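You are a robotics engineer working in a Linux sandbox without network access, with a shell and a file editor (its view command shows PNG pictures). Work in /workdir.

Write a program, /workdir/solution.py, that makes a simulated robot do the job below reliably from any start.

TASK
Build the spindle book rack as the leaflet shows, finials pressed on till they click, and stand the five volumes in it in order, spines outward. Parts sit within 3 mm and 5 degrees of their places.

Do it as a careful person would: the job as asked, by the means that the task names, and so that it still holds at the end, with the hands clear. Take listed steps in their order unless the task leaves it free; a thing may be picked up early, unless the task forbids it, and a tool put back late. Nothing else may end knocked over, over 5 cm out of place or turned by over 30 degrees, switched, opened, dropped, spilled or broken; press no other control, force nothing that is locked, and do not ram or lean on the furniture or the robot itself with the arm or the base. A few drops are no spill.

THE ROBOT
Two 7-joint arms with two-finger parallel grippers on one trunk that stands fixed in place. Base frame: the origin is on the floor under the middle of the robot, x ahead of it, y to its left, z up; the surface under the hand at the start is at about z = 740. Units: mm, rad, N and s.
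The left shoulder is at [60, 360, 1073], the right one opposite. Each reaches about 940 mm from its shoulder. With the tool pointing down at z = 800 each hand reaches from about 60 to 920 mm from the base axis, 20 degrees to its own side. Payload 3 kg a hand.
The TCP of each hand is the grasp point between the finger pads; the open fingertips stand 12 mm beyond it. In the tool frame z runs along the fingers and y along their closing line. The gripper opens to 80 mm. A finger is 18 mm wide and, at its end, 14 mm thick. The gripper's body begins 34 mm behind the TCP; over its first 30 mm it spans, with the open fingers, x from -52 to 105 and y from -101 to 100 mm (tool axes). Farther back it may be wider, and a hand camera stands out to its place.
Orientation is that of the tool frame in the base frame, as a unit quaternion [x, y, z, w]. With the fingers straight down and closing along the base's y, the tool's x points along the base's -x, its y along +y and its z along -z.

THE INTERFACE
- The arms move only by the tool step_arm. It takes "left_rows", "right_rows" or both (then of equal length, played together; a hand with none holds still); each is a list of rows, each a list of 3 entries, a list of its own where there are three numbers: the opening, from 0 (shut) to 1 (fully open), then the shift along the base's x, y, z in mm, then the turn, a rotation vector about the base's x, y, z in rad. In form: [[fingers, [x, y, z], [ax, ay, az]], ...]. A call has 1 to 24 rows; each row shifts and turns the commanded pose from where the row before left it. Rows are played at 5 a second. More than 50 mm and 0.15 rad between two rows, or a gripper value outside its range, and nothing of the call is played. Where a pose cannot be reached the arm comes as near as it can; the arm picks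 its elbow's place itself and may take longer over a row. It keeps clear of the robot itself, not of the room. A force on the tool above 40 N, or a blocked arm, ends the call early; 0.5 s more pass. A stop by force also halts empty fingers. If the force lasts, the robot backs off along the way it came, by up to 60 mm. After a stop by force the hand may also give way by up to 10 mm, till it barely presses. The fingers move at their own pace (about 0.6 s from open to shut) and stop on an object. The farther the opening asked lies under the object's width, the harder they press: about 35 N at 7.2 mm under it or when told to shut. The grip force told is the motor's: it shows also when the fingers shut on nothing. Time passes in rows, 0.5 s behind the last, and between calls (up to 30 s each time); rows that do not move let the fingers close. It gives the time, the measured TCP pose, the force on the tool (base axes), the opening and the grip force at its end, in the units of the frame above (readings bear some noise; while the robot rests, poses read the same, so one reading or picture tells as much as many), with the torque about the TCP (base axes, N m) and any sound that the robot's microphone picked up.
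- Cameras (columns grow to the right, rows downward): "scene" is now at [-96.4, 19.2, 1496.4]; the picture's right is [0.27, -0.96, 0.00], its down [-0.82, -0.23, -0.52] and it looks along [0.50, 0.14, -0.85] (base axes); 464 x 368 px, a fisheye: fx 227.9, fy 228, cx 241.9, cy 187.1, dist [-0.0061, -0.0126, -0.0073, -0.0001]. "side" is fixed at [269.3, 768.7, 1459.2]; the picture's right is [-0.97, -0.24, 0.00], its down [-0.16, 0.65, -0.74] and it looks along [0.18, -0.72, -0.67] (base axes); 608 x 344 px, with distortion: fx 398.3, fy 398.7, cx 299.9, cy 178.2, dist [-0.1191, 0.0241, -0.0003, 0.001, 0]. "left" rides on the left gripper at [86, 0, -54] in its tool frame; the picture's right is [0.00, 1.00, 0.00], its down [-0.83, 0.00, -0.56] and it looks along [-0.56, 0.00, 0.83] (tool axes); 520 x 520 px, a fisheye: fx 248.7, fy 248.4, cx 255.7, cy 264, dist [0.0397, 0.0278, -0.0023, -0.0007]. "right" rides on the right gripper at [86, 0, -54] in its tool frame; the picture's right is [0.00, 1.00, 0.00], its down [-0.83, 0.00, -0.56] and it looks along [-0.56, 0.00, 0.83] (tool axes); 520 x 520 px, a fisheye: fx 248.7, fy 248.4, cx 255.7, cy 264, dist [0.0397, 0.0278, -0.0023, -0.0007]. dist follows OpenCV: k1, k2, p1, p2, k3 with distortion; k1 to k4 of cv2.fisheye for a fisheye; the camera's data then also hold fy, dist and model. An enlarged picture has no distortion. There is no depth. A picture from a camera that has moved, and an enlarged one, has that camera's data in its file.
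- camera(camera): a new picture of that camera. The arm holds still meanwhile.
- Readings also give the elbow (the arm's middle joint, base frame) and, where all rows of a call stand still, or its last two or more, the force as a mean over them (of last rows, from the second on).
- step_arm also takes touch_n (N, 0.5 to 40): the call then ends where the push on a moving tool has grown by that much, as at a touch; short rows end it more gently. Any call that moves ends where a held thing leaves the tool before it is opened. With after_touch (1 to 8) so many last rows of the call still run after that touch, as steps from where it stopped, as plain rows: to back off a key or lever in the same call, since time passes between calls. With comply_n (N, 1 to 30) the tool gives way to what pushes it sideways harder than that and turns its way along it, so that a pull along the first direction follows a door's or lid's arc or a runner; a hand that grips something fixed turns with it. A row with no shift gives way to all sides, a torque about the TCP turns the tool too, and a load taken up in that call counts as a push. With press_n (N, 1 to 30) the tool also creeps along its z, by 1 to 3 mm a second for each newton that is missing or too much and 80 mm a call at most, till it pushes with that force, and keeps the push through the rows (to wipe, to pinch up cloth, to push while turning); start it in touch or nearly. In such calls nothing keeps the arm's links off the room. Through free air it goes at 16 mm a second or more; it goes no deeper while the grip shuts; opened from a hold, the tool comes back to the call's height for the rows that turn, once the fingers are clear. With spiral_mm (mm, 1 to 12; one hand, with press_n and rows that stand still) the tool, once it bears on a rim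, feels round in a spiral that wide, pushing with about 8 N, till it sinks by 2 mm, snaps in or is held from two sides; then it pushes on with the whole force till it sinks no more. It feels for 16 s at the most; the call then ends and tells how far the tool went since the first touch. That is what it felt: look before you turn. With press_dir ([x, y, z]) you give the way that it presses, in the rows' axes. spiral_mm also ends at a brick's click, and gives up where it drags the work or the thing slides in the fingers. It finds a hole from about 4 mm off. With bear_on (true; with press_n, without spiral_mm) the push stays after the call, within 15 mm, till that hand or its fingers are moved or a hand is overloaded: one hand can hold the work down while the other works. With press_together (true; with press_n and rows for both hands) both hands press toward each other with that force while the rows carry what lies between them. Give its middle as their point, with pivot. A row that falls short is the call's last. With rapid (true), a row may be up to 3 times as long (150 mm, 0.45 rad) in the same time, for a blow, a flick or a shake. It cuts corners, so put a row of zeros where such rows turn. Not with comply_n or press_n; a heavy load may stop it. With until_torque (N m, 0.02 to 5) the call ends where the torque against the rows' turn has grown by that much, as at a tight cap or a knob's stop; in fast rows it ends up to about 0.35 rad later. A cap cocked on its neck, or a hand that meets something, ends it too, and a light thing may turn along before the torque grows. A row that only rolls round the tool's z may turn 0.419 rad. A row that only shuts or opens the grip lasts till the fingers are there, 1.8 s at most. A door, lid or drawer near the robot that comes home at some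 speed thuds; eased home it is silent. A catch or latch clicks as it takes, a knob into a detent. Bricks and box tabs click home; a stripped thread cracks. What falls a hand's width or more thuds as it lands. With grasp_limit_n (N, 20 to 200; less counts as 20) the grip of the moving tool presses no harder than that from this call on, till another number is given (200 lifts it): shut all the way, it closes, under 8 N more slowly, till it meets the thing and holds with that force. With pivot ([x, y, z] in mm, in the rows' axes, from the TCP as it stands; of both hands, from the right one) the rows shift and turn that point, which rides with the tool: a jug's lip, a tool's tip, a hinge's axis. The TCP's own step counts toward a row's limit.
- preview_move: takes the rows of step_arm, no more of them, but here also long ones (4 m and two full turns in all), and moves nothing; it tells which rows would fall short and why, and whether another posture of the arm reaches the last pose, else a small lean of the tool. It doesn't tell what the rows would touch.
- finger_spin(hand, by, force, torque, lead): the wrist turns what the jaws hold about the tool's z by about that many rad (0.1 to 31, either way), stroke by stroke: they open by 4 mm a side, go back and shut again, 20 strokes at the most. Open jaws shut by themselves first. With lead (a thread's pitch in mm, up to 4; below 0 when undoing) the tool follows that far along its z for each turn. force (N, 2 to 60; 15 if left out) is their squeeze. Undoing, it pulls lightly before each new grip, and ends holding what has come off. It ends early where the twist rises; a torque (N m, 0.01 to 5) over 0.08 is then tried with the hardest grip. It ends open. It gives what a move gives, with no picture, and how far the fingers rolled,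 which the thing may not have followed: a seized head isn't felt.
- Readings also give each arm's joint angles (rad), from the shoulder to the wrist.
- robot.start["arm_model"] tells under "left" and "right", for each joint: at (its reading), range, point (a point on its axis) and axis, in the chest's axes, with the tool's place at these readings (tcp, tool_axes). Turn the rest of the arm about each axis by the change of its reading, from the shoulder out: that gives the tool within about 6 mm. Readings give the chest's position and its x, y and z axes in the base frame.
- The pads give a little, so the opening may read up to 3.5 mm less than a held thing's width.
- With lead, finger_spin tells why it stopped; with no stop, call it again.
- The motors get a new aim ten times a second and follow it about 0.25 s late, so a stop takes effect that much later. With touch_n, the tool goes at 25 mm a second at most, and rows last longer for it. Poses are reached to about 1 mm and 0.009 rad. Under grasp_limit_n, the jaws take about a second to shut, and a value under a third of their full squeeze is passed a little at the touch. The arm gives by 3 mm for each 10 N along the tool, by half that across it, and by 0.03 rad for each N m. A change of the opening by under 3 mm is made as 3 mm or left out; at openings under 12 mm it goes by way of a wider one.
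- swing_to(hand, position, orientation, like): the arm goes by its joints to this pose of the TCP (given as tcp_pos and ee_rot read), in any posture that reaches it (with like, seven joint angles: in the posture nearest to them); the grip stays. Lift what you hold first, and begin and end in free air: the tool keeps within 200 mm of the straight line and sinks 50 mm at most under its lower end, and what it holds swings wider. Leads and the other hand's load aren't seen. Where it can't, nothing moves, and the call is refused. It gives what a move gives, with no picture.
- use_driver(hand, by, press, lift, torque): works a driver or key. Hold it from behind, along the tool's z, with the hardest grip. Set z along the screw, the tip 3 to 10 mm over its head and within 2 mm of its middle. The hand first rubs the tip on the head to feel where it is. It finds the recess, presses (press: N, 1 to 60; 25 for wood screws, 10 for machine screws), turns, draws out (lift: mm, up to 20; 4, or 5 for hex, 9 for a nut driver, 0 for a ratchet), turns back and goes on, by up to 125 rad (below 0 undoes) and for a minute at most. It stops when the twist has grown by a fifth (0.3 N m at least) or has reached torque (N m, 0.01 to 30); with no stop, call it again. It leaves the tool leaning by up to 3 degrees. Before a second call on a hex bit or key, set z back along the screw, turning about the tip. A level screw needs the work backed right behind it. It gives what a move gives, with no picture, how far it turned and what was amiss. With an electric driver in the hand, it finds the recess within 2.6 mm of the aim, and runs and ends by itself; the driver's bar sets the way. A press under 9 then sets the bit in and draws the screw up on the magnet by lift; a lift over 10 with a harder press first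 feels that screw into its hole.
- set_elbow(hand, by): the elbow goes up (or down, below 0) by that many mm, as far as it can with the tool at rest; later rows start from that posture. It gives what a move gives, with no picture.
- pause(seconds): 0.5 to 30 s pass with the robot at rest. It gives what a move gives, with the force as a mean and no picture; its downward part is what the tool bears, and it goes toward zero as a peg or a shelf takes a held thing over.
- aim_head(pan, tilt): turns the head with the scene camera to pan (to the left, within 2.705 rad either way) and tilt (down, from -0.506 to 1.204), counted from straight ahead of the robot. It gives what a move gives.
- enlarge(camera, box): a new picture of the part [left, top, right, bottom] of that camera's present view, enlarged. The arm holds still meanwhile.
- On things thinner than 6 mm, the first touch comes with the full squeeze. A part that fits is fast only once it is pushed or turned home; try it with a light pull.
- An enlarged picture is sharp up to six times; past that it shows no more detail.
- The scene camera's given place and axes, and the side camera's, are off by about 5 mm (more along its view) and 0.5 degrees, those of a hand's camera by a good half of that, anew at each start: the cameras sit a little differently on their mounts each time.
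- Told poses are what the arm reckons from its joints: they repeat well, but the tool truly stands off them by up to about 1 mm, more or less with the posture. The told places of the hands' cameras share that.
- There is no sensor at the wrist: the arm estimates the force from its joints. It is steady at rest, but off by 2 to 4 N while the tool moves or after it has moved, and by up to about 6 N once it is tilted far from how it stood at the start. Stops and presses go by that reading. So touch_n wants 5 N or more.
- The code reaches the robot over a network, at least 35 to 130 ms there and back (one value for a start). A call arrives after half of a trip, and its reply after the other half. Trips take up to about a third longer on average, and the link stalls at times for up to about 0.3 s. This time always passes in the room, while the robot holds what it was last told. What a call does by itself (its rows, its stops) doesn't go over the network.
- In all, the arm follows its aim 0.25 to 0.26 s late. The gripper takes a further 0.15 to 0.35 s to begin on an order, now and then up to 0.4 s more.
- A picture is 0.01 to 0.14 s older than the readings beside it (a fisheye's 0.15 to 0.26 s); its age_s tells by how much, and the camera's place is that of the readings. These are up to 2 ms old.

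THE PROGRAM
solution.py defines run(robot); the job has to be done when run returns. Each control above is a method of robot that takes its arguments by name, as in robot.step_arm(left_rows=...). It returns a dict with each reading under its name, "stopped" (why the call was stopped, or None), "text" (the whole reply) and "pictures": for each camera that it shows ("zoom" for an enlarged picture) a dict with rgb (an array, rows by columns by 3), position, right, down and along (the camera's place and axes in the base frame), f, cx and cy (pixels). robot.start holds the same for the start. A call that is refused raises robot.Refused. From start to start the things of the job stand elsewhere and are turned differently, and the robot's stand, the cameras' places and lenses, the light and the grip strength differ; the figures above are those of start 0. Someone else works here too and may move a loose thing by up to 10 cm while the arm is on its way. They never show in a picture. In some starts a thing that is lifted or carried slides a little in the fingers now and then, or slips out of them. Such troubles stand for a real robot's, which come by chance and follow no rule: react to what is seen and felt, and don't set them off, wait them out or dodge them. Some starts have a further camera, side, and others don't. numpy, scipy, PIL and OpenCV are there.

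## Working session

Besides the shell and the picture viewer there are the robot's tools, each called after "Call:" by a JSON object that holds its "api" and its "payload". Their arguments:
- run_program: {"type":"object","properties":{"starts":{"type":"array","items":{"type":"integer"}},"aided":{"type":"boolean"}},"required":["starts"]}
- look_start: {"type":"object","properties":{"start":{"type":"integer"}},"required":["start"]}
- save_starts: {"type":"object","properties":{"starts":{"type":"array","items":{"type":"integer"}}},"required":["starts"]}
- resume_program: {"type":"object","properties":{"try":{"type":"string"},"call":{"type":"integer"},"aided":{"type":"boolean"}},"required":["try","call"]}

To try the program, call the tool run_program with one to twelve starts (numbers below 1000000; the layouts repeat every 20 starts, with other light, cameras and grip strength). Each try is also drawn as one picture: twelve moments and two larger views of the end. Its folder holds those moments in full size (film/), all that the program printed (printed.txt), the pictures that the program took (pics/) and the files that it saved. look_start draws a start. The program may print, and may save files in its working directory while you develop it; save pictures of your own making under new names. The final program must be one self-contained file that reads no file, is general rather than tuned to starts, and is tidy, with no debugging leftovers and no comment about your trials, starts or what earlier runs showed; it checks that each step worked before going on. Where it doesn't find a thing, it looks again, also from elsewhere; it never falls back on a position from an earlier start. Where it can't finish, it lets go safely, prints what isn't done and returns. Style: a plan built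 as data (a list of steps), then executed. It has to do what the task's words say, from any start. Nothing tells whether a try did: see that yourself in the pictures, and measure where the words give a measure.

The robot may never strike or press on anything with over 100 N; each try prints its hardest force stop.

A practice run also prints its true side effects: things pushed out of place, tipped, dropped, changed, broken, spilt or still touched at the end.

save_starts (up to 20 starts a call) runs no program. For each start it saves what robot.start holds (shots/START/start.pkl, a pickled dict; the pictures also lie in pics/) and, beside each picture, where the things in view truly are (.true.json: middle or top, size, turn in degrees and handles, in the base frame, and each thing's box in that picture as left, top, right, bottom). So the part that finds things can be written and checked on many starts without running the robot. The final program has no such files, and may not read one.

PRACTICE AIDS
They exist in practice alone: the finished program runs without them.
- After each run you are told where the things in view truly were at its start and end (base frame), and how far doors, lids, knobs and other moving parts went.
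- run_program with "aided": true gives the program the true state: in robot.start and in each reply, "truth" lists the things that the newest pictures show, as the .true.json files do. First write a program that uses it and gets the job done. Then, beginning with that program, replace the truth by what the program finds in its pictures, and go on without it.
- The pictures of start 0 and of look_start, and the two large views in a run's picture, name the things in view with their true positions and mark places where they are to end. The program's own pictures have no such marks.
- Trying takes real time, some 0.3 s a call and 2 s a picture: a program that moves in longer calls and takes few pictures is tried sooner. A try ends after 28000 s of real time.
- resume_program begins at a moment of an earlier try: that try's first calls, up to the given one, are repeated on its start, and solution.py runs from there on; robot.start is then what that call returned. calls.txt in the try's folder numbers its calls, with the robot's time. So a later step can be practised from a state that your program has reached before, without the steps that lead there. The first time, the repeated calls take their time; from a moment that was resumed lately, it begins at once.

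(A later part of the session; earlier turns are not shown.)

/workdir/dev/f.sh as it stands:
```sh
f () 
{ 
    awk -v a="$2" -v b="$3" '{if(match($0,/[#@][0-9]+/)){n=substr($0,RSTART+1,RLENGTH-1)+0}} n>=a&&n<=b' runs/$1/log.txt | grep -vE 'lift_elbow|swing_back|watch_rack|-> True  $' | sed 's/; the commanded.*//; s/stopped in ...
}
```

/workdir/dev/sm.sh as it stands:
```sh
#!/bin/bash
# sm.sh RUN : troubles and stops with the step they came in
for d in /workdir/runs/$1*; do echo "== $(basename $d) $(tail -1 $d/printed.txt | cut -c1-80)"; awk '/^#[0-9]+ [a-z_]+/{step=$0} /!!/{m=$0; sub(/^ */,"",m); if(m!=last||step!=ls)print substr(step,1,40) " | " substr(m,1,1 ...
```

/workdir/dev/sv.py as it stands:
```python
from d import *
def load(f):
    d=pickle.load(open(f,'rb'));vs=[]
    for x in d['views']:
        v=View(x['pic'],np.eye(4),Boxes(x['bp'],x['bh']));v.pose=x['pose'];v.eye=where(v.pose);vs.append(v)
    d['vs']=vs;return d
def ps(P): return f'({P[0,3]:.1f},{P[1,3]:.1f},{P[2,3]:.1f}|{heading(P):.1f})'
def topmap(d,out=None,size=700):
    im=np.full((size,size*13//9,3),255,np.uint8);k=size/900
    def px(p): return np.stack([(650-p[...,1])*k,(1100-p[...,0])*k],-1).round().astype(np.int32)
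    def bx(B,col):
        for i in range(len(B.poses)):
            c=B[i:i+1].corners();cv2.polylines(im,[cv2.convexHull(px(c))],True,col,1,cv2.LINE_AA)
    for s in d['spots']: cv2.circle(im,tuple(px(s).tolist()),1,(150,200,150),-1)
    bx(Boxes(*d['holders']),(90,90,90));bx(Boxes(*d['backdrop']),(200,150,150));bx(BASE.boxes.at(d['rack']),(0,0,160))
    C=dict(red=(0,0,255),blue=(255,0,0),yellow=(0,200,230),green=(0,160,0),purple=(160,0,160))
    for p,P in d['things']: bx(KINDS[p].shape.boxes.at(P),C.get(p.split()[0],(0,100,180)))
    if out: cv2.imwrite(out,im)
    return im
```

Call:
{"api": "run_program", "payload": {"starts": [360,361,362,363,364,365,366,367,368,369,370,371], "aided": true}}

```text
start 360: the program ran to its end; ended at 1589 s after 1008 calls; force stops 0; side effects: none; picture: runs/067_start360/film.png
truly, at the start (base frame, mm): rack base middle [518.0, 125.0, 757.0], turned -90.0 degrees; spindle middle [580.0, -64.0, 796.0], turned 1.0 degrees; spindle middle [581.0, -114.0, 796.0], turned 1.0 degrees; spindle middle [581.0, -164.0, 796.0], turned 1.0 degrees; spindle middle [582.0, -214.0, 796.0], turned 1.0 degrees; long rail middle [361.0, 132.0, 747.0], turned -78.0 degrees; short rail middle [299.0, 255.0, 747.0], turned 1.0 degrees; short rail middle [337.0, -110.0, 747.0], turned 163.0 degrees; divider middle [478.0, -110.0, 784.0], turned -90.0 degrees; divider middle [478.0, -158.0, 784.0], turned -90.0 degrees; divider middle [478.0, -206.0, 784.0], turned -90.0 degrees; divider middle [478.0, -254.0, 784.0], turned -90.0 degrees; red volume middle [553.0, 432.0, 817.0], turned -95.0 degrees; blue volume middle [409.0, 346.0, 817.0], turned -95.0 degrees; yellow volume middle [547.0, 366.0, 817.0], turned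 -95.0 degrees; green volume middle [541.0, 300.0, 817.0], turned -95.0 degrees
truly, at the end (base frame, mm): rack base middle [497.0, 125.0, 757.0], turned -90.0 degrees; spindle middle [554.0, 226.0, 808.0], turned -46.0 degrees; spindle middle [553.0, 22.0, 808.0], turned 14.0 degrees; spindle middle [442.0, 227.0, 808.0], turned 46.0 degrees; spindle middle [442.0, 23.0, 808.0], turned 31.0 degrees; long rail middle [554.0, 124.0, 839.0], turned -90.0 degrees; short rail middle [498.0, 22.0, 839.0], turned -90.0 degrees; short rail middle [498.0, 226.0, 839.0], turned -90.0 degrees; divider middle [490.0, 184.0, 796.0], turned -90.0 degrees; divider middle [489.0, 144.0, 796.0], turned -90.0 degrees; divider middle [489.0, 105.0, 796.0], turned -90.0 degrees; divider middle [489.0, 66.0, 796.0], turned -90.0 degrees; red volume middle [490.0, 203.0, 845.0], turned -90.0 degrees; blue volume middle [491.0, 166.0, 845.0], turned -90.0 degrees; yellow volume middle [489.0, 124.0, 845.0], turned -90.0 degrees; green volume middle [490.0, 87.0, 845.0], turned -90.0 degrees
off: 0 clicks 4 326 MB

start 361: the program ran to its end; ended at 1683 s after 1446 calls; force stops 0; side effects: none; picture: runs/067_start361/film.png
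truly, at the start (base frame, mm): rack base middle [510.0, 18.0, 757.0], turned 86.0 degrees; spindle middle [595.0, -164.0, 796.0], turned -4.0 degrees; spindle middle [592.0, -214.0, 796.0], turned -4.0 degrees; spindle middle [588.0, -264.0, 796.0], turned -4.0 degrees; spindle middle [585.0, -314.0, 796.0], turned -4.0 degrees; long rail middle [352.0, 43.0, 747.0], turned -87.0 degrees; short rail middle [288.0, -11.0, 747.0], turned -14.0 degrees; short rail middle [322.0, -290.0, 747.0], turned 176.0 degrees; divider middle [485.0, -163.0, 784.0], turned -90.0 degrees; divider middle [485.0, -211.0, 784.0], turned -90.0 degrees; divider middle [485.0, -259.0, 784.0], turned -90.0 degrees; divider middle [485.0, -307.0, 784.0], turned -90.0 degrees; red volume middle [553.0, 338.0, 817.0], turned -98.0 degrees; blue volume middle [405.0, 259.0, 817.0], turned -98.0 degrees; yellow volume middle [544.0, 273.0, 817.0], turned -98.0 degrees; green volume middle [535.0, 207.0, 817.0], turned -98.0 degrees
truly, at the end (base frame, mm): rack base middle [510.0, 18.0, 757.0], turned 86.0 degrees; spindle middle [595.0, -164.0, 796.0], turned -4.0 degrees; spindle middle [592.0, -214.0, 796.0], turned -4.0 degrees; spindle middle [588.0, -264.0, 796.0], turned -4.0 degrees; spindle middle [585.0, -314.0, 796.0], turned -4.0 degrees; long rail middle [352.0, 43.0, 747.0], turned -87.0 degrees; short rail middle [288.0, -11.0, 747.0], turned -14.0 degrees; short rail middle [322.0, -290.0, 747.0], turned 176.0 degrees; divider middle [486.0, -187.0, 778.0], turned -90.0 degrees; divider middle [485.0, -221.0, 784.0], turned -90.0 degrees; divider middle [485.0, -259.0, 784.0], turned -90.0 degrees; divider middle [514.0, -41.0, 796.0], turned -94.0 degrees; red volume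 middle [553.0, 338.0, 817.0], turned -98.0 degrees; blue volume middle [405.0, 259.0, 817.0], turned -98.0 degrees; yellow volume middle [544.0, 273.0, 817.0], turned -98.0 degrees; green volume middle [535.0, 207.0, 817.0], turned -98.0 degrees
divider 2 <run_path>.Cramped: the divider cannot be got at
off: divider 2:[-39.0, -0.1, 0.0]t0 divider 3:[-78.2, -0.1, 0.0]t0 divider 4:[-117.4, -0.1, 0.0]t0 back left spindle:[-74.1, -153.5, -12.0]t0 14 clicks 0 319 MB

start 362: the program ran to its end; ended at 2896 s after 2118 calls; force stops 0; side effects: none; picture: runs/067_start362/film.png
truly, at the start (base frame, mm): rack base middle [727.0, 135.0, 757.0], turned -90.0 degrees; spindle middle [795.0, -60.0, 796.0], turned 0.0 degrees; spindle middle [795.0, -110.0, 796.0], turned 0.0 degrees; spindle middle [795.0, -160.0, 796.0], turned 0.0 degrees; spindle middle [795.0, -210.0, 796.0], turned 0.0 degrees; long rail middle [506.0, -25.0, 747.0], turned 89.0 degrees; short rail middle [494.0, 235.0, 747.0], turned 8.0 degrees; short rail middle [457.0, -10.0, 747.0], turned -179.0 degrees; divider middle [675.0, -48.0, 784.0], turned -87.0 degrees; divider middle [678.0, -96.0, 784.0], turned -87.0 degrees; divider middle [680.0, -144.0, 784.0], turned -87.0 degrees; divider middle [682.0, -192.0, 784.0], turned -87.0 degrees; red volume middle [746.0, 451.0, 817.0], turned -86.0 degrees; blue volume middle [617.0, 344.0, 817.0], turned -86.0 degrees; yellow volume middle [750.0, 385.0, 817.0], turned -86.0 degrees; green volume middle [754.0, 319.0, 817.0], turned -86.0 degrees
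truly, at the end (base frame, mm): rack base middle [699.0, 135.0, 757.0], turned -90.0 degrees; spindle middle [795.0, -60.0, 796.0], turned 0.0 degrees; spindle middle [795.0, -110.0, 796.0], turned 0.0 degrees; spindle middle [795.0, -160.0, 796.0], turned 0.0 degrees; spindle middle [795.0, -210.0, 796.0], turned 0.0 degrees; long rail middle [506.0, -25.0, 747.0], turned 89.0 degrees; short rail middle [494.0, 235.0, 747.0], turned 8.0 degrees; short rail middle [457.0, -10.0, 747.0], turned -179.0 degrees; divider middle [500.0, -340.0, 785.0], turned -60.0 degrees; divider middle [690.0, 115.0, 796.0], turned 90.0 degrees; divider middle [690.0, 154.0, 796.0], turned 90.0 degrees; divider middle [691.0, 194.0, 796.0], turned -90.0 degrees; red volume middle [746.0, 451.0, 817.0], turned -86.0 degrees; blue volume middle [617.0, 344.0, 817.0], turned -86.0 degrees; yellow volume middle [750.0, 385.0, 817.0], turned -86.0 degrees; green volume middle [754.0, 319.0, 817.0], turned -86.0 degrees
divider 4 <run_path>.Trouble: no divider is to be seen
off: divider 4:[-38.8, -1.0, 0.0]t0 back left spindle:[296.5, 40.0, -12.0]t0 back right spindle:[93.5, 40.0, -12.0]t0 front left spindle:[296.5, 152.0, -12.0]t0 12 clicks 0 321 MB

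start 363: the program ran to its end; ended at 1563 s after 1051 calls; force stops 0; side effects: none; picture: runs/067_start363/film.png
truly, at the start (base frame, mm): rack base middle [562.0, 72.0, 757.0], turned -93.0 degrees; spindle middle [635.0, -91.0, 796.0], turned 0.0 degrees; spindle middle [635.0, -141.0, 796.0], turned 0.0 degrees; spindle middle [636.0, -191.0, 796.0], turned 0.0 degrees; spindle middle [636.0, -241.0, 796.0], turned 0.0 degrees; long rail middle [385.0, 73.0, 747.0], turned 89.0 degrees; short rail middle [357.0, -124.0, 747.0], turned 149.0 degrees; short rail middle [391.0, -313.0, 747.0], turned -140.0 degrees; divider middle [522.0, -107.0, 784.0], turned -89.0 degrees; divider middle [522.0, -155.0, 784.0], turned -89.0 degrees; divider middle [523.0, -203.0, 784.0], turned -89.0 degrees; divider middle [523.0, -251.0, 784.0], turned -89.0 degrees; red volume middle [606.0, 397.0, 817.0], turned -95.0 degrees; blue volume middle [461.0, 312.0, 817.0], turned -95.0 degrees; yellow volume middle [600.0, 332.0, 817.0], turned -95.0 degrees; green volume middle [594.0, 266.0, 817.0], turned -95.0 degrees
truly, at the end (base frame, mm): rack base middle [545.0, 74.0, 757.0], turned -92.0 degrees; spindle middle [604.0, 174.0, 808.0], turned 44.0 degrees; spindle middle [598.0, -30.0, 808.0], turned 12.0 degrees; spindle middle [492.0, 178.0, 808.0], turned 44.0 degrees; spindle middle [486.0, -25.0, 808.0], turned 29.0 degrees; long rail middle [601.0, 72.0, 839.0], turned 88.0 degrees; short rail middle [542.0, -28.0, 839.0], turned -92.0 degrees; short rail middle [548.0, 176.0, 839.0], turned -92.0 degrees; divider middle [538.0, 134.0, 796.0], turned -92.0 degrees; divider middle [537.0, 94.0, 796.0], turned -92.0 degrees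; divider middle [537.0, 54.0, 796.0], turned -92.0 degrees; divider middle [535.0, 16.0, 796.0], turned -92.0 degrees; red volume middle [540.0, 153.0, 845.0], turned -92.0 degrees; blue volume middle [538.0, 113.0, 845.0], turned -92.0 degrees; yellow volume middle [536.0, 73.0, 845.0], turned -92.0 degrees; green volume middle [536.0, 36.0, 845.0], turned -92.0 degrees
off: 0 clicks 4 318 MB

start 364: the program ran to its end; ended at 1666 s after 1081 calls; force stops 0; side effects: none; picture: runs/067_start364/film.png
truly, at the start (base frame, mm): rack base middle [531.0, 10.0, 757.0], turned -86.0 degrees; spindle middle [597.0, -169.0, 796.0], turned -6.0 degrees; spindle middle [592.0, -219.0, 796.0], turned -6.0 degrees; spindle middle [587.0, -268.0, 796.0], turned -6.0 degrees; spindle middle [582.0, -318.0, 796.0], turned -6.0 degrees; long rail middle [408.0, 46.0, 747.0], turned -85.0 degrees; short rail middle [321.0, 140.0, 747.0], turned 169.0 degrees; short rail middle [302.0, -346.0, 747.0], turned -7.0 degrees; divider middle [459.0, -204.0, 784.0], turned -90.0 degrees; divider middle [459.0, -252.0, 784.0], turned -90.0 degrees; divider middle [459.0, -300.0, 784.0], turned -90.0 degrees; divider middle [459.0, -348.0, 784.0], turned -90.0 degrees; red volume middle [557.0, 336.0, 817.0], turned -89.0 degrees; blue volume middle [424.0, 234.0, 817.0], turned -89.0 degrees; yellow volume middle [559.0, 270.0, 817.0], turned -89.0 degrees; green volume middle [561.0, 204.0, 817.0], turned -89.0 degrees
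truly, at the end (base frame, mm): rack base middle [496.0, 8.0, 757.0], turned -86.0 degrees; spindle middle [545.0, 113.0, 808.0], turned 50.0 degrees; spindle middle [559.0, -90.0, 808.0], turned 18.0 degrees; spindle middle [433.0, 106.0, 808.0], turned 34.0 degrees; spindle middle [447.0, -97.0, 808.0], turned 19.0 degrees; long rail middle [552.0, 12.0, 839.0], turned -86.0 degrees; short rail middle [489.0, 110.0, 839.0], turned -86.0 degrees; short rail middle [503.0, -93.0, 839.0], turned -86.0 degrees; divider middle [484.0, 67.0, 796.0], turned -86.0 degrees; divider middle [486.0, 28.0, 796.0], turned -86.0 degrees; divider middle [489.0, -12.0, 796.0], turned -86.0 degrees; divider middle [492.0, -51.0, 796.0], turned -86.0 degrees; red volume middle [483.0, 87.0, 845.0], turned -86.0 degrees; blue volume middle [485.0, 49.0, 845.0], turned -86.0 degrees; yellow volume middle [488.0, 8.0, 845.0], turned -86.0 degrees; green volume middle [491.0, -32.0, 845.0], turned -86.0 degrees
off: 0 clicks 4 349 MB

start 365: the program ran to its end; ended at 1426 s after 941 calls; force stops 0; side effects: none; picture: runs/067_start365/film.png
truly, at the start (base frame, mm): rack base middle [717.0, 52.0, 757.0], turned -90.0 degrees; spindle middle [795.0, -110.0, 796.0], turned 0.0 degrees; spindle middle [795.0, -160.0, 796.0], turned 0.0 degrees; spindle middle [795.0, -210.0, 796.0], turned 0.0 degrees; spindle middle [795.0, -260.0, 796.0], turned 0.0 degrees; long rail middle [591.0, 9.0, 747.0], turned -91.0 degrees; short rail middle [486.0, 97.0, 747.0], turned -4.0 degrees; short rail middle [526.0, -152.0, 747.0], turned 93.0 degrees; divider middle [684.0, -135.0, 784.0], turned -91.0 degrees; divider middle [684.0, -183.0, 784.0], turned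 -91.0 degrees; divider middle [683.0, -231.0, 784.0], turned -91.0 degrees; divider middle [682.0, -279.0, 784.0], turned -91.0 degrees; red volume middle [763.0, 381.0, 817.0], turned -90.0 degrees; blue volume middle [627.0, 282.0, 817.0], turned -90.0 degrees; yellow volume middle [763.0, 315.0, 817.0], turned -90.0 degrees; green volume middle [763.0, 249.0, 817.0], turned -90.0 degrees
truly, at the end (base frame, mm): rack base middle [696.0, 52.0, 757.0], turned -90.0 degrees; spindle middle [752.0, 154.0, 808.0], turned 45.0 degrees; spindle middle [751.0, -49.0, 808.0], turned 15.0 degrees; spindle middle [640.0, 154.0, 808.0], turned 30.0 degrees; spindle middle [640.0, -50.0, 808.0], turned 15.0 degrees; long rail middle [752.0, 52.0, 839.0], turned -90.0 degrees; short rail middle [695.0, -50.0, 839.0], turned -90.0 degrees; short rail middle [696.0, 155.0, 839.0], turned -90.0 degrees; divider middle [688.0, 111.0, 796.0], turned -90.0 degrees; divider middle [688.0, 72.0, 796.0], turned -90.0 degrees; divider middle [687.0, 32.0, 796.0], turned -90.0 degrees; divider middle [687.0, -7.0, 796.0], turned -90.0 degrees; red volume middle [688.0, 130.0, 845.0], turned -90.0 degrees; blue volume middle [688.0, 91.0, 845.0], turned -90.0 degrees; yellow volume middle [688.0, 51.0, 845.0], turned -91.0 degrees; green volume middle [687.0, 13.0, 845.0], turned -90.0 degrees
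off: 0 clicks 4 311 MB

start 366: the program ran to its end; ended at 1523 s after 966 calls; force stops 0; side effects: none; picture: runs/067_start366/film.png
truly, at the start (base frame, mm): rack base middle [582.0, 58.0, 757.0], turned -92.0 degrees; spindle middle [645.0, -110.0, 796.0], turned 0.0 degrees; spindle middle [645.0, -160.0, 796.0], turned 0.0 degrees; spindle middle [645.0, -210.0, 796.0], turned 0.0 degrees; spindle middle [645.0, -260.0, 796.0], turned 0.0 degrees; long rail middle [454.0, 96.0, 747.0], turned -101.0 degrees; short rail middle [383.0, 153.0, 747.0], turned -175.0 degrees; short rail middle [374.0, -89.0, 747.0], turned 49.0 degrees; divider middle [549.0, -152.0, 784.0], turned -94.0 degrees; divider middle [545.0, -200.0, 784.0], turned -94.0 degrees; divider middle [542.0, -248.0, 784.0], turned -94.0 degrees; divider middle [539.0, -296.0, 784.0], turned -94.0 degrees; red volume middle [605.0, 395.0, 817.0], turned -90.0 degrees; blue volume middle [469.0, 296.0, 817.0], turned -90.0 degrees; yellow volume middle [605.0, 329.0, 817.0], turned -90.0 degrees; green volume middle [605.0, 263.0, 817.0], turned -90.0 degrees
truly, at the end (base frame, mm): rack base middle [543.0, 60.0, 757.0], turned -91.0 degrees; spindle middle [601.0, 161.0, 808.0], turned 59.0 degrees; spindle middle [598.0, -42.0, 808.0], turned 13.0 degrees; spindle middle [489.0, 163.0, 808.0], turned 30.0 degrees; spindle middle [486.0, -41.0, 808.0], turned 30.0 degrees; long rail middle [600.0, 59.0, 839.0], turned -90.0 degrees; short rail middle [543.0, -42.0, 839.0], turned -90.0 degrees; short rail middle [545.0, 162.0, 839.0], turned -90.0 degrees; divider middle [536.0, 120.0, 796.0], turned -91.0 degrees; divider middle [535.0, 80.0, 796.0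], turned -91.0 degrees; divider middle [535.0, 41.0, 796.0], turned -91.0 degrees; divider middle [534.0, 1.0, 796.0], turned -91.0 degrees; red volume middle [537.0, 139.0, 845.0], turned -91.0 degrees; blue volume middle [537.0, 99.0, 845.0], turned -91.0 degrees; yellow volume middle [535.0, 61.0, 845.0], turned -91.0 degrees; green volume middle [535.0, 20.0, 845.0], turned -90.0 degrees
off: 0 clicks 4 308 MB

start 367: the program ran to its end; ended at 1585 s after 1011 calls; force stops 0; side effects: none; picture: runs/067_start367/film.png
truly, at the start (base frame, mm): rack base middle [516.0, 64.0, 757.0], turned -91.0 degrees; spindle middle [592.0, -97.0, 796.0], turned 0.0 degrees; spindle middle [593.0, -147.0, 796.0], turned 0.0 degrees; spindle middle [593.0, -197.0, 796.0], turned 0.0 degrees; spindle middle [593.0, -247.0, 796.0], turned 0.0 degrees; long rail middle [376.0, 34.0, 747.0], turned -89.0 degrees; short rail middle [330.0, 152.0, 747.0], turned 0.0 degrees; short rail middle [551.0, -326.0, 747.0], turned -81.0 degrees; divider middle [480.0, -101.0, 784.0], turned -90.0 degrees; divider middle [480.0, -149.0, 784.0], turned -90.0 degrees; divider middle [480.0, -197.0, 784.0], turned -90.0 degrees; divider middle [480.0, -245.0, 784.0], turned -90.0 degrees; red volume middle [549.0, 393.0, 817.0], turned -92.0 degrees; blue volume middle [410.0, 298.0, 817.0], turned -92.0 degrees; yellow volume middle [547.0, 327.0, 817.0], turned -92.0 degrees; green volume middle [545.0, 261.0, 817.0], turned -92.0 degrees
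truly, at the end (base frame, mm): rack base middle [497.0, 65.0, 757.0], turned -91.0 degrees; spindle middle [555.0, 166.0, 808.0], turned -31.0 degrees; spindle middle [552.0, -39.0, 808.0], turned 14.0 degrees; spindle middle [443.0, 167.0, 808.0], turned 46.0 degrees; spindle middle [440.0, -36.0, 808.0], turned 29.0 degrees; long rail middle [554.0, 63.0, 839.0], turned -91.0 degrees; short rail middle [499.0, 167.0, 839.0], turned -91.0 degrees; short rail middle [496.0, -38.0, 839.0], turned -91.0 degrees; divider middle [491.0, 124.0, 796.0], turned -91.0 degrees; divider middle [489.0, 85.0, 796.0], turned -91.0 degrees; divider middle [489.0, 45.0, 796.0], turned -91.0 degrees; divider middle [489.0, 6.0, 796.0], turned -91.0 degrees; red volume middle [492.0, 143.0, 845.0], turned -91.0 degrees; blue volume middle [491.0, 105.0, 845.0], turned -91.0 degrees; yellow volume middle [490.0, 66.0, 845.0], turned -91.0 degrees; green volume middle [489.0, 25.0, 845.0], turned -91.0 degrees
off: 0 clicks 4 353 MB

start 368: the program ran to its end; ended at 1820 s after 1108 calls; force stops 0; side effects: none; picture: runs/067_start368/film.png
truly, at the start (base frame, mm): rack base middle [720.0, 34.0, 757.0], turned -93.0 degrees; spindle middle [777.0, -172.0, 796.0], turned 0.0 degrees; spindle middle [777.0, -222.0, 796.0], turned 0.0 degrees; spindle middle [777.0, -272.0, 796.0], turned 0.0 degrees; spindle middle [777.0, -322.0, 796.0], turned 0.0 degrees; long rail middle [590.0, 50.0, 747.0], turned -84.0 degrees; short rail middle [522.0, 94.0, 747.0], turned 12.0 degrees; short rail middle [510.0, -310.0, 747.0], turned -8.0 degrees; divider middle [654.0, -151.0, 784.0], turned -87.0 degrees; divider middle [656.0, -199.0, 784.0], turned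 -87.0 degrees; divider middle [658.0, -247.0, 784.0], turned -87.0 degrees; divider middle [661.0, -295.0, 784.0], turned -87.0 degrees; red volume middle [750.0, 340.0, 817.0], turned -92.0 degrees; blue volume middle [611.0, 244.0, 817.0], turned -92.0 degrees; yellow volume middle [748.0, 274.0, 817.0], turned -92.0 degrees; green volume middle [747.0, 208.0, 817.0], turned -92.0 degrees
truly, at the end (base frame, mm): rack base middle [687.0, 37.0, 757.0], turned -93.0 degrees; spindle middle [748.0, 135.0, 808.0], turned 57.0 degrees; spindle middle [739.0, -68.0, 808.0], turned 12.0 degrees; spindle middle [636.0, 141.0, 808.0], turned 57.0 degrees; spindle middle [627.0, -62.0, 808.0], turned 28.0 degrees; long rail middle [743.0, 34.0, 839.0], turned -93.0 degrees; short rail middle [683.0, -66.0, 839.0], turned -93.0 degrees; short rail middle [693.0, 138.0, 839.0], turned -93.0 degrees; divider middle [683.0, 96.0, 796.0], turned -93.0 degrees; divider middle [680.0, 57.0, 796.0], turned -93.0 degrees; divider middle [679.0, 17.0, 796.0], turned -93.0 degrees; divider middle [676.0, -22.0, 796.0], turned -93.0 degrees; red volume middle [682.0, 115.0, 845.0], turned -93.0 degrees; blue volume middle [682.0, 76.0, 845.0], turned -93.0 degrees; yellow volume middle [679.0, 36.0, 845.0], turned -93.0 degrees; green volume middle [677.0, -3.0, 845.0], turned -93.0 degrees
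off: 0 clicks 4 324 MB

start 369: the program ran to its end; ended at 1821 s after 1178 calls; force stops 0; side effects: none; picture: runs/067_start369/film.png
truly, at the start (base frame, mm): rack base middle [543.0, 124.0, 757.0], turned 91.0 degrees; spindle middle [640.0, -100.0, 796.0], turned 1.0 degrees; spindle middle [641.0, -150.0, 796.0], turned 1.0 degrees; spindle middle [642.0, -200.0, 796.0], turned 1.0 degrees; spindle middle [643.0, -250.0, 796.0], turned 1.0 degrees; long rail middle [315.0, 135.0, 747.0], turned -87.0 degrees; short rail middle [409.0, 182.0, 747.0], turned 21.0 degrees; short rail middle [355.0, -95.0, 747.0], turned 94.0 degrees; divider middle [519.0, -58.0, 784.0], turned -88.0 degrees; divider middle [521.0, -106.0, 784.0], turned -88.0 degrees; divider middle [523.0, -154.0, 784.0], turned -88.0 degrees; divider middle [524.0, -202.0, 784.0], turned -88.0 degrees; red volume middle [613.0, 431.0, 817.0], turned -90.0 degrees; blue volume middle [477.0, 332.0, 817.0], turned -90.0 degrees; yellow volume middle [613.0, 365.0, 817.0], turned -90.0 degrees; green volume middle [613.0, 299.0, 817.0], turned -90.0 degrees
truly, at the end (base frame, mm): rack base middle [543.0, 124.0, 757.0], turned 91.0 degrees; spindle middle [490.0, 20.0, 808.0], turned 15.0 degrees; spindle middle [485.0, 224.0, 808.0], turned 45.0 degrees; spindle middle [602.0, 23.0, 808.0], turned 16.0 degrees; spindle middle [597.0, 226.0, 808.0], turned 45.0 degrees; long rail middle [487.0, 122.0, 839.0], turned -89.0 degrees; short rail middle [541.0, 225.0, 839.0], turned 91.0 degrees; short rail middle [546.0, 22.0, 839.0], turned 91.0 degrees; divider middle [553.0, 64.0, 796.0], turned -89.0 degrees; divider middle [552.0, 104.0, 796.0],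 turned -89.0 degrees; divider middle [551.0, 143.0, 796.0], turned -89.0 degrees; divider middle [550.0, 183.0, 796.0], turned -89.0 degrees; red volume middle [553.0, 44.0, 845.0], turned 91.0 degrees; blue volume middle [553.0, 84.0, 845.0], turned 92.0 degrees; yellow volume middle [552.0, 122.0, 845.0], turned 91.0 degrees; green volume middle [550.0, 161.0, 845.0], turned 91.0 degrees
off: 0 clicks 4 315 MB

start 370: the program ran to its end; ended at 1532 s after 977 calls; force stops 2, the hardest at 40 N; side effects: rack ways is still touched; picture: runs/067_start370/film.png
truly, at the start (base frame, mm): rack base middle [675.0, 58.0, 757.0], turned -94.0 degrees; spindle middle [795.0, -110.0, 796.0], turned 0.0 degrees; spindle middle [795.0, -160.0, 796.0], turned 0.0 degrees; spindle middle [795.0, -210.0, 796.0], turned 0.0 degrees; spindle middle [795.0, -260.0, 796.0], turned 0.0 degrees; long rail middle [477.0, 43.0, 747.0], turned -99.0 degrees; short rail middle [546.0, 137.0, 747.0], turned 12.0 degrees; short rail middle [554.0, -26.0, 747.0], turned 5.0 degrees; divider middle [685.0, -113.0, 784.0], turned -90.0 degrees; divider middle [685.0, -161.0, 784.0], turned -90.0 degrees; divider middle [685.0, -209.0, 784.0], turned -90.0 degrees; divider middle [685.0, -257.0, 784.0], turned -90.0 degrees; red volume middle [763.0, 381.0, 817.0], turned -90.0 degrees; blue volume middle [627.0, 282.0, 817.0], turned -90.0 degrees; yellow volume middle [763.0, 315.0, 817.0], turned -90.0 degrees; green volume middle [763.0, 249.0, 817.0], turned -90.0 degrees
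truly, at the end (base frame, mm): rack base middle [675.0, 58.0, 757.0], turned -94.0 degrees; spindle middle [739.0, 155.0, 808.0], turned 41.0 degrees; spindle middle [724.0, -48.0, 808.0], turned 9.0 degrees; spindle middle [627.0, 163.0, 808.0], turned 26.0 degrees; spindle middle [612.0, -40.0, 808.0], turned 11.0 degrees; long rail middle [731.0, 54.0, 839.0], turned -94.0 degrees; short rail middle [668.0, -44.0, 839.0], turned -94.0 degrees; short rail middle [683.0, 160.0, 839.0], turned -94.0 degrees; divider middle [672.0, 118.0, 796.0], turned -94.0 degrees; divider middle [669.0, 78.0, 796.0], turned -94.0 degrees; divider middle [665.0, 39.0, 796.0], turned -94.0 degrees; divider middle [663.0, 0.0, 796.0], turned -94.0 degrees; red volume middle [763.0, 381.0, 817.0], turned -90.0 degrees; blue volume middle [627.0, 282.0, 817.0], turned -90.0 degrees; yellow volume middle [763.0, 315.0, 817.0], turned -90.0 degrees; green volume middle [763.0, 249.0, 817.0], turned -90.0 degrees
front right finial un_path>.Trouble: the fingers met something on their way to the finial
off: volume 1:[-250.0, 73.3, -28.0]t0 volume 2:[-180.9, -55.5, -28.0]t0 volume 3:[-262.5, 77.9, -28.0]t0 volume 4:[-235.9, 82.5, -28.0]t0 4 clicks 3 317 MB

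start 371: the program ran to its end; ended at 1699 s after 1097 calls; force stops 1, the hardest at 40 N; side effects: none; picture: runs/067_start371/film.png
truly, at the start (base frame, mm): rack base middle [766.0, 12.0, 757.0], turned -95.0 degrees; spindle middle [845.0, -160.0, 796.0], turned 0.0 degrees; spindle middle [845.0, -210.0, 796.0], turned 0.0 degrees; spindle middle [845.0, -260.0, 796.0], turned 0.0 degrees; spindle middle [845.0, -310.0, 796.0], turned 0.0 degrees; long rail middle [634.0, -32.0, 747.0], turned -98.0 degrees; short rail middle [569.0, -101.0, 747.0], turned 179.0 degrees; short rail middle [506.0, 39.0, 747.0], turned -175.0 degrees; divider middle [740.0, -169.0, 784.0], turned -86.0 degrees; divider middle [744.0, -216.0, 784.0], turned -86.0 degrees; divider middle [747.0, -264.0, 784.0], turned -86.0 degrees; divider middle [750.0, -312.0, 784.0], turned -86.0 degrees; red volume middle [813.0, 331.0, 817.0], turned -90.0 degrees; blue volume middle [677.0, 232.0, 817.0], turned -90.0 degrees; yellow volume middle [813.0, 265.0, 817.0], turned -90.0 degrees; green volume middle [813.0, 199.0, 817.0], turned -90.0 degrees
truly, at the end (base frame, mm): rack base middle [734.0, 15.0, 757.0], turned -95.0 degrees; spindle middle [799.0, 112.0, 808.0], turned 39.0 degrees; spindle middle [782.0, -91.0, 808.0], turned 10.0 degrees; spindle middle [687.0, 121.0, 808.0], turned 41.0 degrees; spindle middle [670.0, -82.0, 808.0], turned 25.0 degrees; long rail middle [791.0, 11.0, 839.0], turned -95.0 degrees; short rail middle [727.0, -86.0, 839.0], turned -95.0 degrees; short rail middle [744.0, 117.0, 839.0], turned -95.0 degrees; divider middle [731.0, 75.0, 796.0], turned -95.0 degrees; divider middle [729.0, 35.0, 796.0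], turned -95.0 degrees; divider middle [724.0, -4.0, 796.0], turned -95.0 degrees; divider middle [721.0, -43.0, 796.0], turned -95.0 degrees; red volume middle [732.0, 96.0, 845.0], turned -95.0 degrees; blue volume middle [730.0, 57.0, 845.0], turned -95.0 degrees; yellow volume middle [726.0, 15.0, 845.0], turned -95.0 degrees; green volume middle [723.0, -23.0, 845.0], turned -94.0 degrees
off: 0 clicks 4 312 MB
```

```bash
cd /workdir; dev/sm.sh 067 8; for s in 361 362; do echo "== $s"; grep -E "held thing left|^ !!|^ *#[0-9]+ (push|grasp|search|draw_rack|dig_out|set_down)|search @" runs/067_start$s/log.txt | grep -vE "rail|finial" | sed 's/, /,/g; s/ rel0.0//; s/ r\[.*//; s/step_arm.*in row/row/; s/; the comm.*//' | cut -c1-135 | head -$([ $s = 361 ] && echo 16 || echo 40); done
```

```text
== 067_start360 off: 0 clicks 4 326 MB
== 067_start361 off: divider 2:[-39.0, -0.1, 0.0]t0 divider 3:[-78.2, -0.1, 0.0]t0 divider 4:[-1
#148 install divider 1 | !! the divider slipped out of the jaws
#234 install divider 2 | !! the divider cannot be got at
#308 install divider 2 | !! the divider cannot be got at
#402 install divider 2 | !! the divider cannot be got at
#476 install divider 2 | !! the divider cannot be got at
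#550 install divider 2 | !! the divider cannot be got at
#628 install divider 2 | !! the divider cannot be got at
#702 install divider 2 | !! the divider cannot be got at
== 067_start362 off: divider 4:[-38.8, -1.0, 0.0]t0 back left spindle:[296.5, 40.0, -12.0]t0 bac
#184 install divider 1 | !! the divider slipped out of the jaws
#291 install divider 2 | !! the divider cannot be got at
#372 install divider 2 | !! the divider cannot be got at
#446 install divider 2 | !! the fingers met something on their way to the divider
#461 install divider 2 | !! the divider cannot be got at
#649 install divider 4 | !! the divider cannot be got at
#695 install divider 4 | !! the divider slipped out of the jaws
#809 install divider 4 | !! no divider is to be seen
== 067_start363 off: 0 clicks 4 318 MB
#482 install left rail | !! the short rail is not where it was
#756 install front left finial | !! the finial lies otherwise than it did
#808 install front right finial | !! the finial lies otherwise than it did
== 067_start364 off: 0 clicks 4 349 MB
#632 install back left finial | !! the finial lies otherwise than it did
== 067_start365 off: 0 clicks 4 311 MB
#593 install back left finial | !! the finial lies otherwise than it did
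== 067_start366 off: 0 clicks 4 308 MB
== 067_start367 off: 0 clicks 4 353 MB
#107 make_room | !! the rack is not where it was
#718 install front right finial | !! the right hand finds no free way
#883 install volume 3 | !! the right arm does not reach that far
== 067_start368 off: 0 clicks 4 324 MB
#104 make_room | !! the long rail is not where it was
#205 make_room | !! the rack is not where it was
#705 install back left finial | !! the finial lies otherwise than it did
#842 install front left finial | !! the finial lies otherwise than it did
#891 install front right finial | !! the finial lies otherwise than it did
== 067_start369 off: 0 clicks 4 315 MB
#483 install right rail | !! the short rail is not where it was
#756 install front right finial | !! the finial lies otherwise than it did
#844 install volume 2 | !! the blue volume slipped out of the jaws
#987 install volume 4 | !! the green volume slipped out of the jaws
#1082 install volume 5 | !! the purple volume slipped out of the jaws
== 067_start370 off: volume 1:[-250.0, 73.3, -28.0]t0 volume 2:[-180.9, -55.5, -28.0]t0 volume 3
#714 install front right finial | !! the finial slipped out of the jaws
#768 install front right finial | !! the finial cannot be got at
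#774 install front right finial | !! the finial cannot be got at
#778 install front right finial | !! the fingers met something on their way to the finial
#793 install front right finial | !! the fingers met something on their way to the finial
#808 install front right finial | !! the fingers met something on their way to the finial
#823 install front right finial | !! the fingers met something on their way to the finial
#838 install front right finial | !! the fingers met something on their way to the finial
== 067_start371 off: 0 clicks 4 312 MB
#463 install back rail | !! the jaws missed the long rail
#782 install front right finial | !! the finial slipped out of the jaws
== 361
 #148 grasp divider(484.3,-163.1,746.0|90.2) Way[right c2.9 [484.0,-163.0,811.0] yaw0 lean[0.0,0.0]]
   #160 row 4 (right hand): the held thing left the tool
 !! the divider slipped out of the jaws
 #167 search divider(483.0,-163.4,848.5|-90.0) 110
  search @201 s0.74 d[-1.1,-0.6,0.1]
 #201 grasp divider(484.8,-307.1,746.0|90.2) Way[right c3.4 [485.0,-307.0,811.0] yaw0 lean[0.0,0.0]]
 !! the divider cannot be got at
 #240 search divider(485.7,-158.7,752.7|-90.0) 110
  search @274 s0.75 d[-0.8,0.2,-0.3]
 #274 search divider(485.8,-214.0,746.7|90.4) 110
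  search @308 s0.67 d[-1.0,-0.3,1.8]
 !! the divider cannot be got at
 #314 search divider(485.8,-209.5,748.6|-90.0) 150
  search @348 s0.77 d[-0.7,0.6,0.2]
 #348 search divider(486.5,-158.7,751.2|-89.6) 150
  search @385 s0.49 d[-2.4,-1.0,-3.0]
== 362
  #156 set_down Way[left c4.3 [554.0,135.0,754.0] yaw-128 lean[-0.0,-0.0]]
 #167 draw_rack (696.6,134.0,740.0|-89.8)
 #184 grasp divider(674.7,-48.7,746.0|92.8) Way[left c4.0 [675.0,-49.0,811.0] yaw3 lean[0.0,-0.0]]
   #196 row 5 (left hand): the held thing left the tool
 !! the divider slipped out of the jaws
 #208 search divider(675.8,-49.6,874.2|-86.7) 110
  search @243 s0.79 d[-1.2,-0.1,0.6]
 #243 grasp divider(681.8,-192.5,746.0|92.8) Way[left c8.7 [682.0,-192.0,818.0] yaw3 lean[0.0,-30.0]]
 !! the divider cannot be got at
 #303 search divider(676.2,-43.5,751.6|-87.1) 110
  search @338 s0.77 d[-0.5,-0.1,0.3]
 #338 search divider(678.0,-97.7,746.8|92.8) 110
  search @372 s0.73 d[1.0,-0.5,-0.1]
 !! the divider cannot be got at
 #378 search divider(677.6,-95.6,747.1|-87.2) 150
  search @412 s0.76 d[-0.7,0.0,0.2]
 #412 search divider(676.1,-43.3,751.4|-87.1) 150
  search @446 s0.73 d[7.8,1.7,0.5]
  #446 grasp divider(679.4,-144.6,746.0|92.8) Way[right c20.0 [679.0,-145.0,821.0] yaw3 lean[0.0,-0.0]]
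 !! the fingers met something on their way to the divider
 !! the divider cannot be got at
 #465 search divider(676.8,-94.1,747.8|-87.4) 110
  search @499 s0.78 d[-0.1,-0.2,0.4]
 #499 search divider(676.4,-43.3,751.5|-87.1) 110
  search @533 s0.77 d[-0.7,0.1,-0.0]
  #533 grasp divider(679.0,-143.9,746.3|-87.2) Way[right c18.7 [679.0,-144.0,821.0] yaw3 lean[0.0,0.0]]
  #543 set_down Way[right c11.6 [560.0,-160.0,815.0] yaw90 lean[0.0,0.0]]
 #554 grasp divider(559.4,-159.2,739.3|0.2) Way[left c5.0 [559.0,-159.0,804.0] yaw-90 lean[0.0,0.0]]
  #590 grasp divider(678.7,-94.5,747.1|-87.1) Way[right c17.3 [678.0,-115.0,819.0] yaw3 lean[16.0,-1.0]]
  #605 set_down Way[right c11.6 [560.0,-160.0,815.0] yaw90 lean[0.0,0.0]]
 #616 grasp divider(559.7,-158.9,739.2|-0.2) Way[left c5.1 [560.0,-159.0,804.0] yaw-90 lean[0.0,0.0]]
 !! the divider cannot be got at
 #660 search divider(676.0,-43.9,751.4|-87.1) 110
  search @695 s0.88 d[0.1,0.5,-0.2]
  #695 grasp divider(676.2,-40.7,761.1|55.5) Way[left c6.7 [678.0,-79.0,771.0] yaw-177 lean[-0.0,48.0]]
  #710 set_down Way[left c2.2 [495.0,-331.0,785.0] yaw-60 lean[-0.0,-42.0]]
   #715 row 5 (left hand): the held thing left the tool
 !! the divider slipped out of the jaws
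 #727 search divider(467.3,-358.7,848.6|-60.0) 150
  search @762 s0.14 d[0.5,1.4,1.8]
```

```bash
cd /workdir && . dev/f.sh; f 067_start370 720 800 170 | grep -vE "^ +!!" | head -40; echo ...; grep -E "STOP|^ !!|grasp|push|OFF" runs/067_start370/log.txt | sed -n '/#808/,$p' | sed 's/, /,/g; s/; the comm.*//' | cut -c1-170 | tail -32; dev/py dev/r.py 067_start370 752n 756n 764n 768 787 map-1
```

```text
   resting @720 s0.68 d[0.0,1.2,0.5] r[5.0,0.0,-0.3]
   resting @720 s0.68 d[-0.0,-0.2,-0.7] r[-1.2,-0.0,0.1]
   resting @720 s0.38 d[-0.1,-1.2,-2.3] r[-7.0,0.0,0.4]
   _finial @720 s0.68 d[0.0,1.2,0.5] r[5.0,0.0,-0.3]
   -> None gap17.7 
  #724 set_down Way[right c1.5 [497.0,15.0,754.0] yaw60 lean[-0.0,-0.0] rel0.0]
   #726 step_arm {} STOP row 23 (right hand): the held thing left the tool
row 23 (right han
#726 recover 0
  re_rack @734 s0.70 d[1.7,-1.4,-0.0] r[0.0,0.0,0.1] T[1.0,0.4,0.8] y0 t0
 #734 search finial(641.2,-190.5,904.6|-144.6) 110
  #751 find_fallen (.,.)
   -> M(676.5,-208.6,758.9|-3.1) s0.84t90 M(658.2,-209.2,741.3|0.0) s0.72t3 M(671.5,-209.5,741.8|0.1) s0.70t7  
  search @768 s0.79 d[-0.1,-0.5,0.6] r[1.0,-4.2,0.0]
#768 install front right finial
 #768 detour finial(675.8,-208.1,759.0|-179.2) front right finial
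  -> (NOWAY,NOWAY)  
#768 recover 1
  re_rack @774 s0.69 d[0.0,0.0,0.0] r[0.0,0.0,0.0] T[1.0,0.4,0.7] y0 t0
#774 install front right finial
 #774 detour finial(675.8,-208.1,759.0|-179.2) front right finial
  -> (NOWAY,NOWAY)  
#774 recover 2
  re_rack @778 s0.69 d[-0.0,-0.1,0.0] r[0.0,0.0,0.0] T[1.1,0.4,0.7] y0 t0
#778 install front right finial
 #778 detour finial(675.8,-208.1,759.0|-179.2) front right finial
  -> (Way[right c9.8 [656.0,-208.0,765.0] yaw0 lean[-0.0,1.0] rel0.0],Way[right c1.5 [497.0,15.0,754.0] yaw60 lean[-0.0,-0.0] rel0.0])  
 #778 relocate finial(675.8,-208.1,759.0|-179.2) Way[right c9.8 [656.0,-208.0,765.0] yaw0 lean[-0.0,1.0] rel0.0] Way[right c1.5 [497.0,15.0,754.0] yaw60 lean[-0.0,-0.0] r
  #778 grasp finial(675.8,-208.1,759.0|-179.2) Way[right c9.8 [656.0,-208.0,765.0] yaw0 lean[-0.0,1.0] rel0.0]
   resting @784 s0.70 d[0.0,0.3,0.2] r[-0.2,0.0,0.0]
   resting @784 s0.70 d[-0.1,0.3,-1.0] r[2.9,0.0,-0.2]
   resting @784 s0.32 d[1.1,-9.2,21.7] r[-154.2,0.0,8.1]
   _finial @784 s0.70 d[0.0,0.3,0.2] r[-0.2,0.0,0.0]
   #786 step_arm {'touch_n': 8} STOP row 5 (right hand): the force on the tool changed by as much as was asked
#786 recover 3
  re_rack @793 s0.70 d[-0.3,-0.2,-0.0] r[0.0,0.0,0.0] T[1.3,0.1,0.8] y0 t0
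#793 install front right finial
 #793 detour finial(675.6,-208.5,759.0|-179.0) front right finial
  -> (Way[right c9.8 [656.0,-209.0,765.0] yaw0 lean[-0.0,1.0] rel0.0],Way[right c1.5 [497.0,15.0,754.0] yaw60 lean[-0.0,-0.0] rel0.0])  
 #793 relocate finial(675.6,-208.5,759.0|-179.0) Way[right c9.8 [656.0,-209.0,765.0] yaw0 lean[-0.0,1.0] rel0.0] Way[right c1.5 [497.0,15.0,754.0] yaw60 lean[-0.0,-0.0] r
...
  #823 grasp finial(676.0,-208.5,759.0|180.0) Way[right c10.5 [656.0,-208.0,765.0] yaw-0 lean[0.0,0.0] rel0.0]
   #831 step_arm {'touch_n': 8} STOP stopped in row 5 (right hand): the force on the tool changed by as much as was asked
 !! the fingers met something on their way to the finial
  #838 grasp finial(675.8,-208.2,759.0|-180.0) Way[right c11.5 [654.0,-208.0,765.0] yaw-15 lean[0.0,-0.0] rel0.0]
   #846 step_arm {'touch_n': 8} STOP stopped in row 5 (right hand): the force on the tool changed by as much as was asked
 !! the fingers met something on their way to the finial
  #853 grasp finial(675.7,-208.5,759.0|-179.8) Way[right c11.6 [656.0,-209.0,765.0] yaw180 lean[-0.0,-0.0] rel0.0]
   #862 step_arm {'touch_n': 8} STOP stopped in row 5 (right hand): the force on the tool changed by as much as was asked
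 !! the fingers met something on their way to the finial
  #870 grasp finial(675.5,-208.3,759.0|-180.0) Way[right c11.6 [655.0,-208.0,765.0] yaw180 lean[-0.0,0.0] rel0.0]
   #879 step_arm {'touch_n': 8} STOP stopped in row 5 (right hand): the force on the tool changed by as much as was asked
 !! the fingers met something on their way to the finial
  #887 grasp finial(674.9,-208.3,759.0|179.9) Way[right c11.6 [655.0,-208.0,765.0] yaw180 lean[-0.0,0.0] rel0.0]
   #896 step_arm {'touch_n': 8} STOP stopped in row 5 (right hand): the force on the tool changed by as much as was asked
 !! the fingers met something on their way to the finial
  #904 grasp finial(675.1,-208.4,759.0|180.0) Way[right c11.4 [653.0,-209.0,765.0] yaw15 lean[-0.0,-0.0] rel0.0]
   #912 step_arm {'touch_n': 8} STOP stopped in row 5 (right hand): the force on the tool changed by as much as was asked
 !! the fingers met something on their way to the finial
  #919 grasp finial(675.7,-208.3,759.0|-180.0) Way[right c12.2 [656.0,-208.0,765.0] yaw180 lean[0.0,-0.0] rel0.0]
   #928 step_arm {'touch_n': 8} STOP stopped in row 5 (right hand): the force on the tool passed its limit at 40 N (the readings are from after the stop)
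 !! the fingers met something on their way to the finial
  #936 grasp finial(675.1,-208.5,759.0|179.9) Way[right c12.8 [653.0,-208.0,765.0] yaw165 lean[0.0,0.0] rel0.0]
   #945 step_arm {'touch_n': 8} STOP stopped in row 5 (right hand): the force on the tool changed by as much as was asked
 !! the fingers met something on their way to the finial
  #953 grasp finial(675.1,-208.4,759.0|179.8) Way[right c12.9 [653.0,-207.0,765.0] yaw-23 lean[0.0,-0.0] rel0.0]
   #961 step_arm {'touch_n': 8} STOP stopped in row 5 (right hand): the force on the tool changed by as much as was asked
 !! the fingers met something on their way to the finial
  #968 grasp finial(675.6,-208.5,759.0|-179.3) Way[right c12.8 [653.0,-210.0,765.0] yaw23 lean[0.0,-0.0] rel0.0]
   #976 step_arm {'touch_n': 8} STOP stopped in row 5 (right hand): the force on the tool changed by as much as was asked
 !! the fingers met something on their way to the finial
    self.grasp(thing,way)
  File "solution.py",line 1999,in grasp
```

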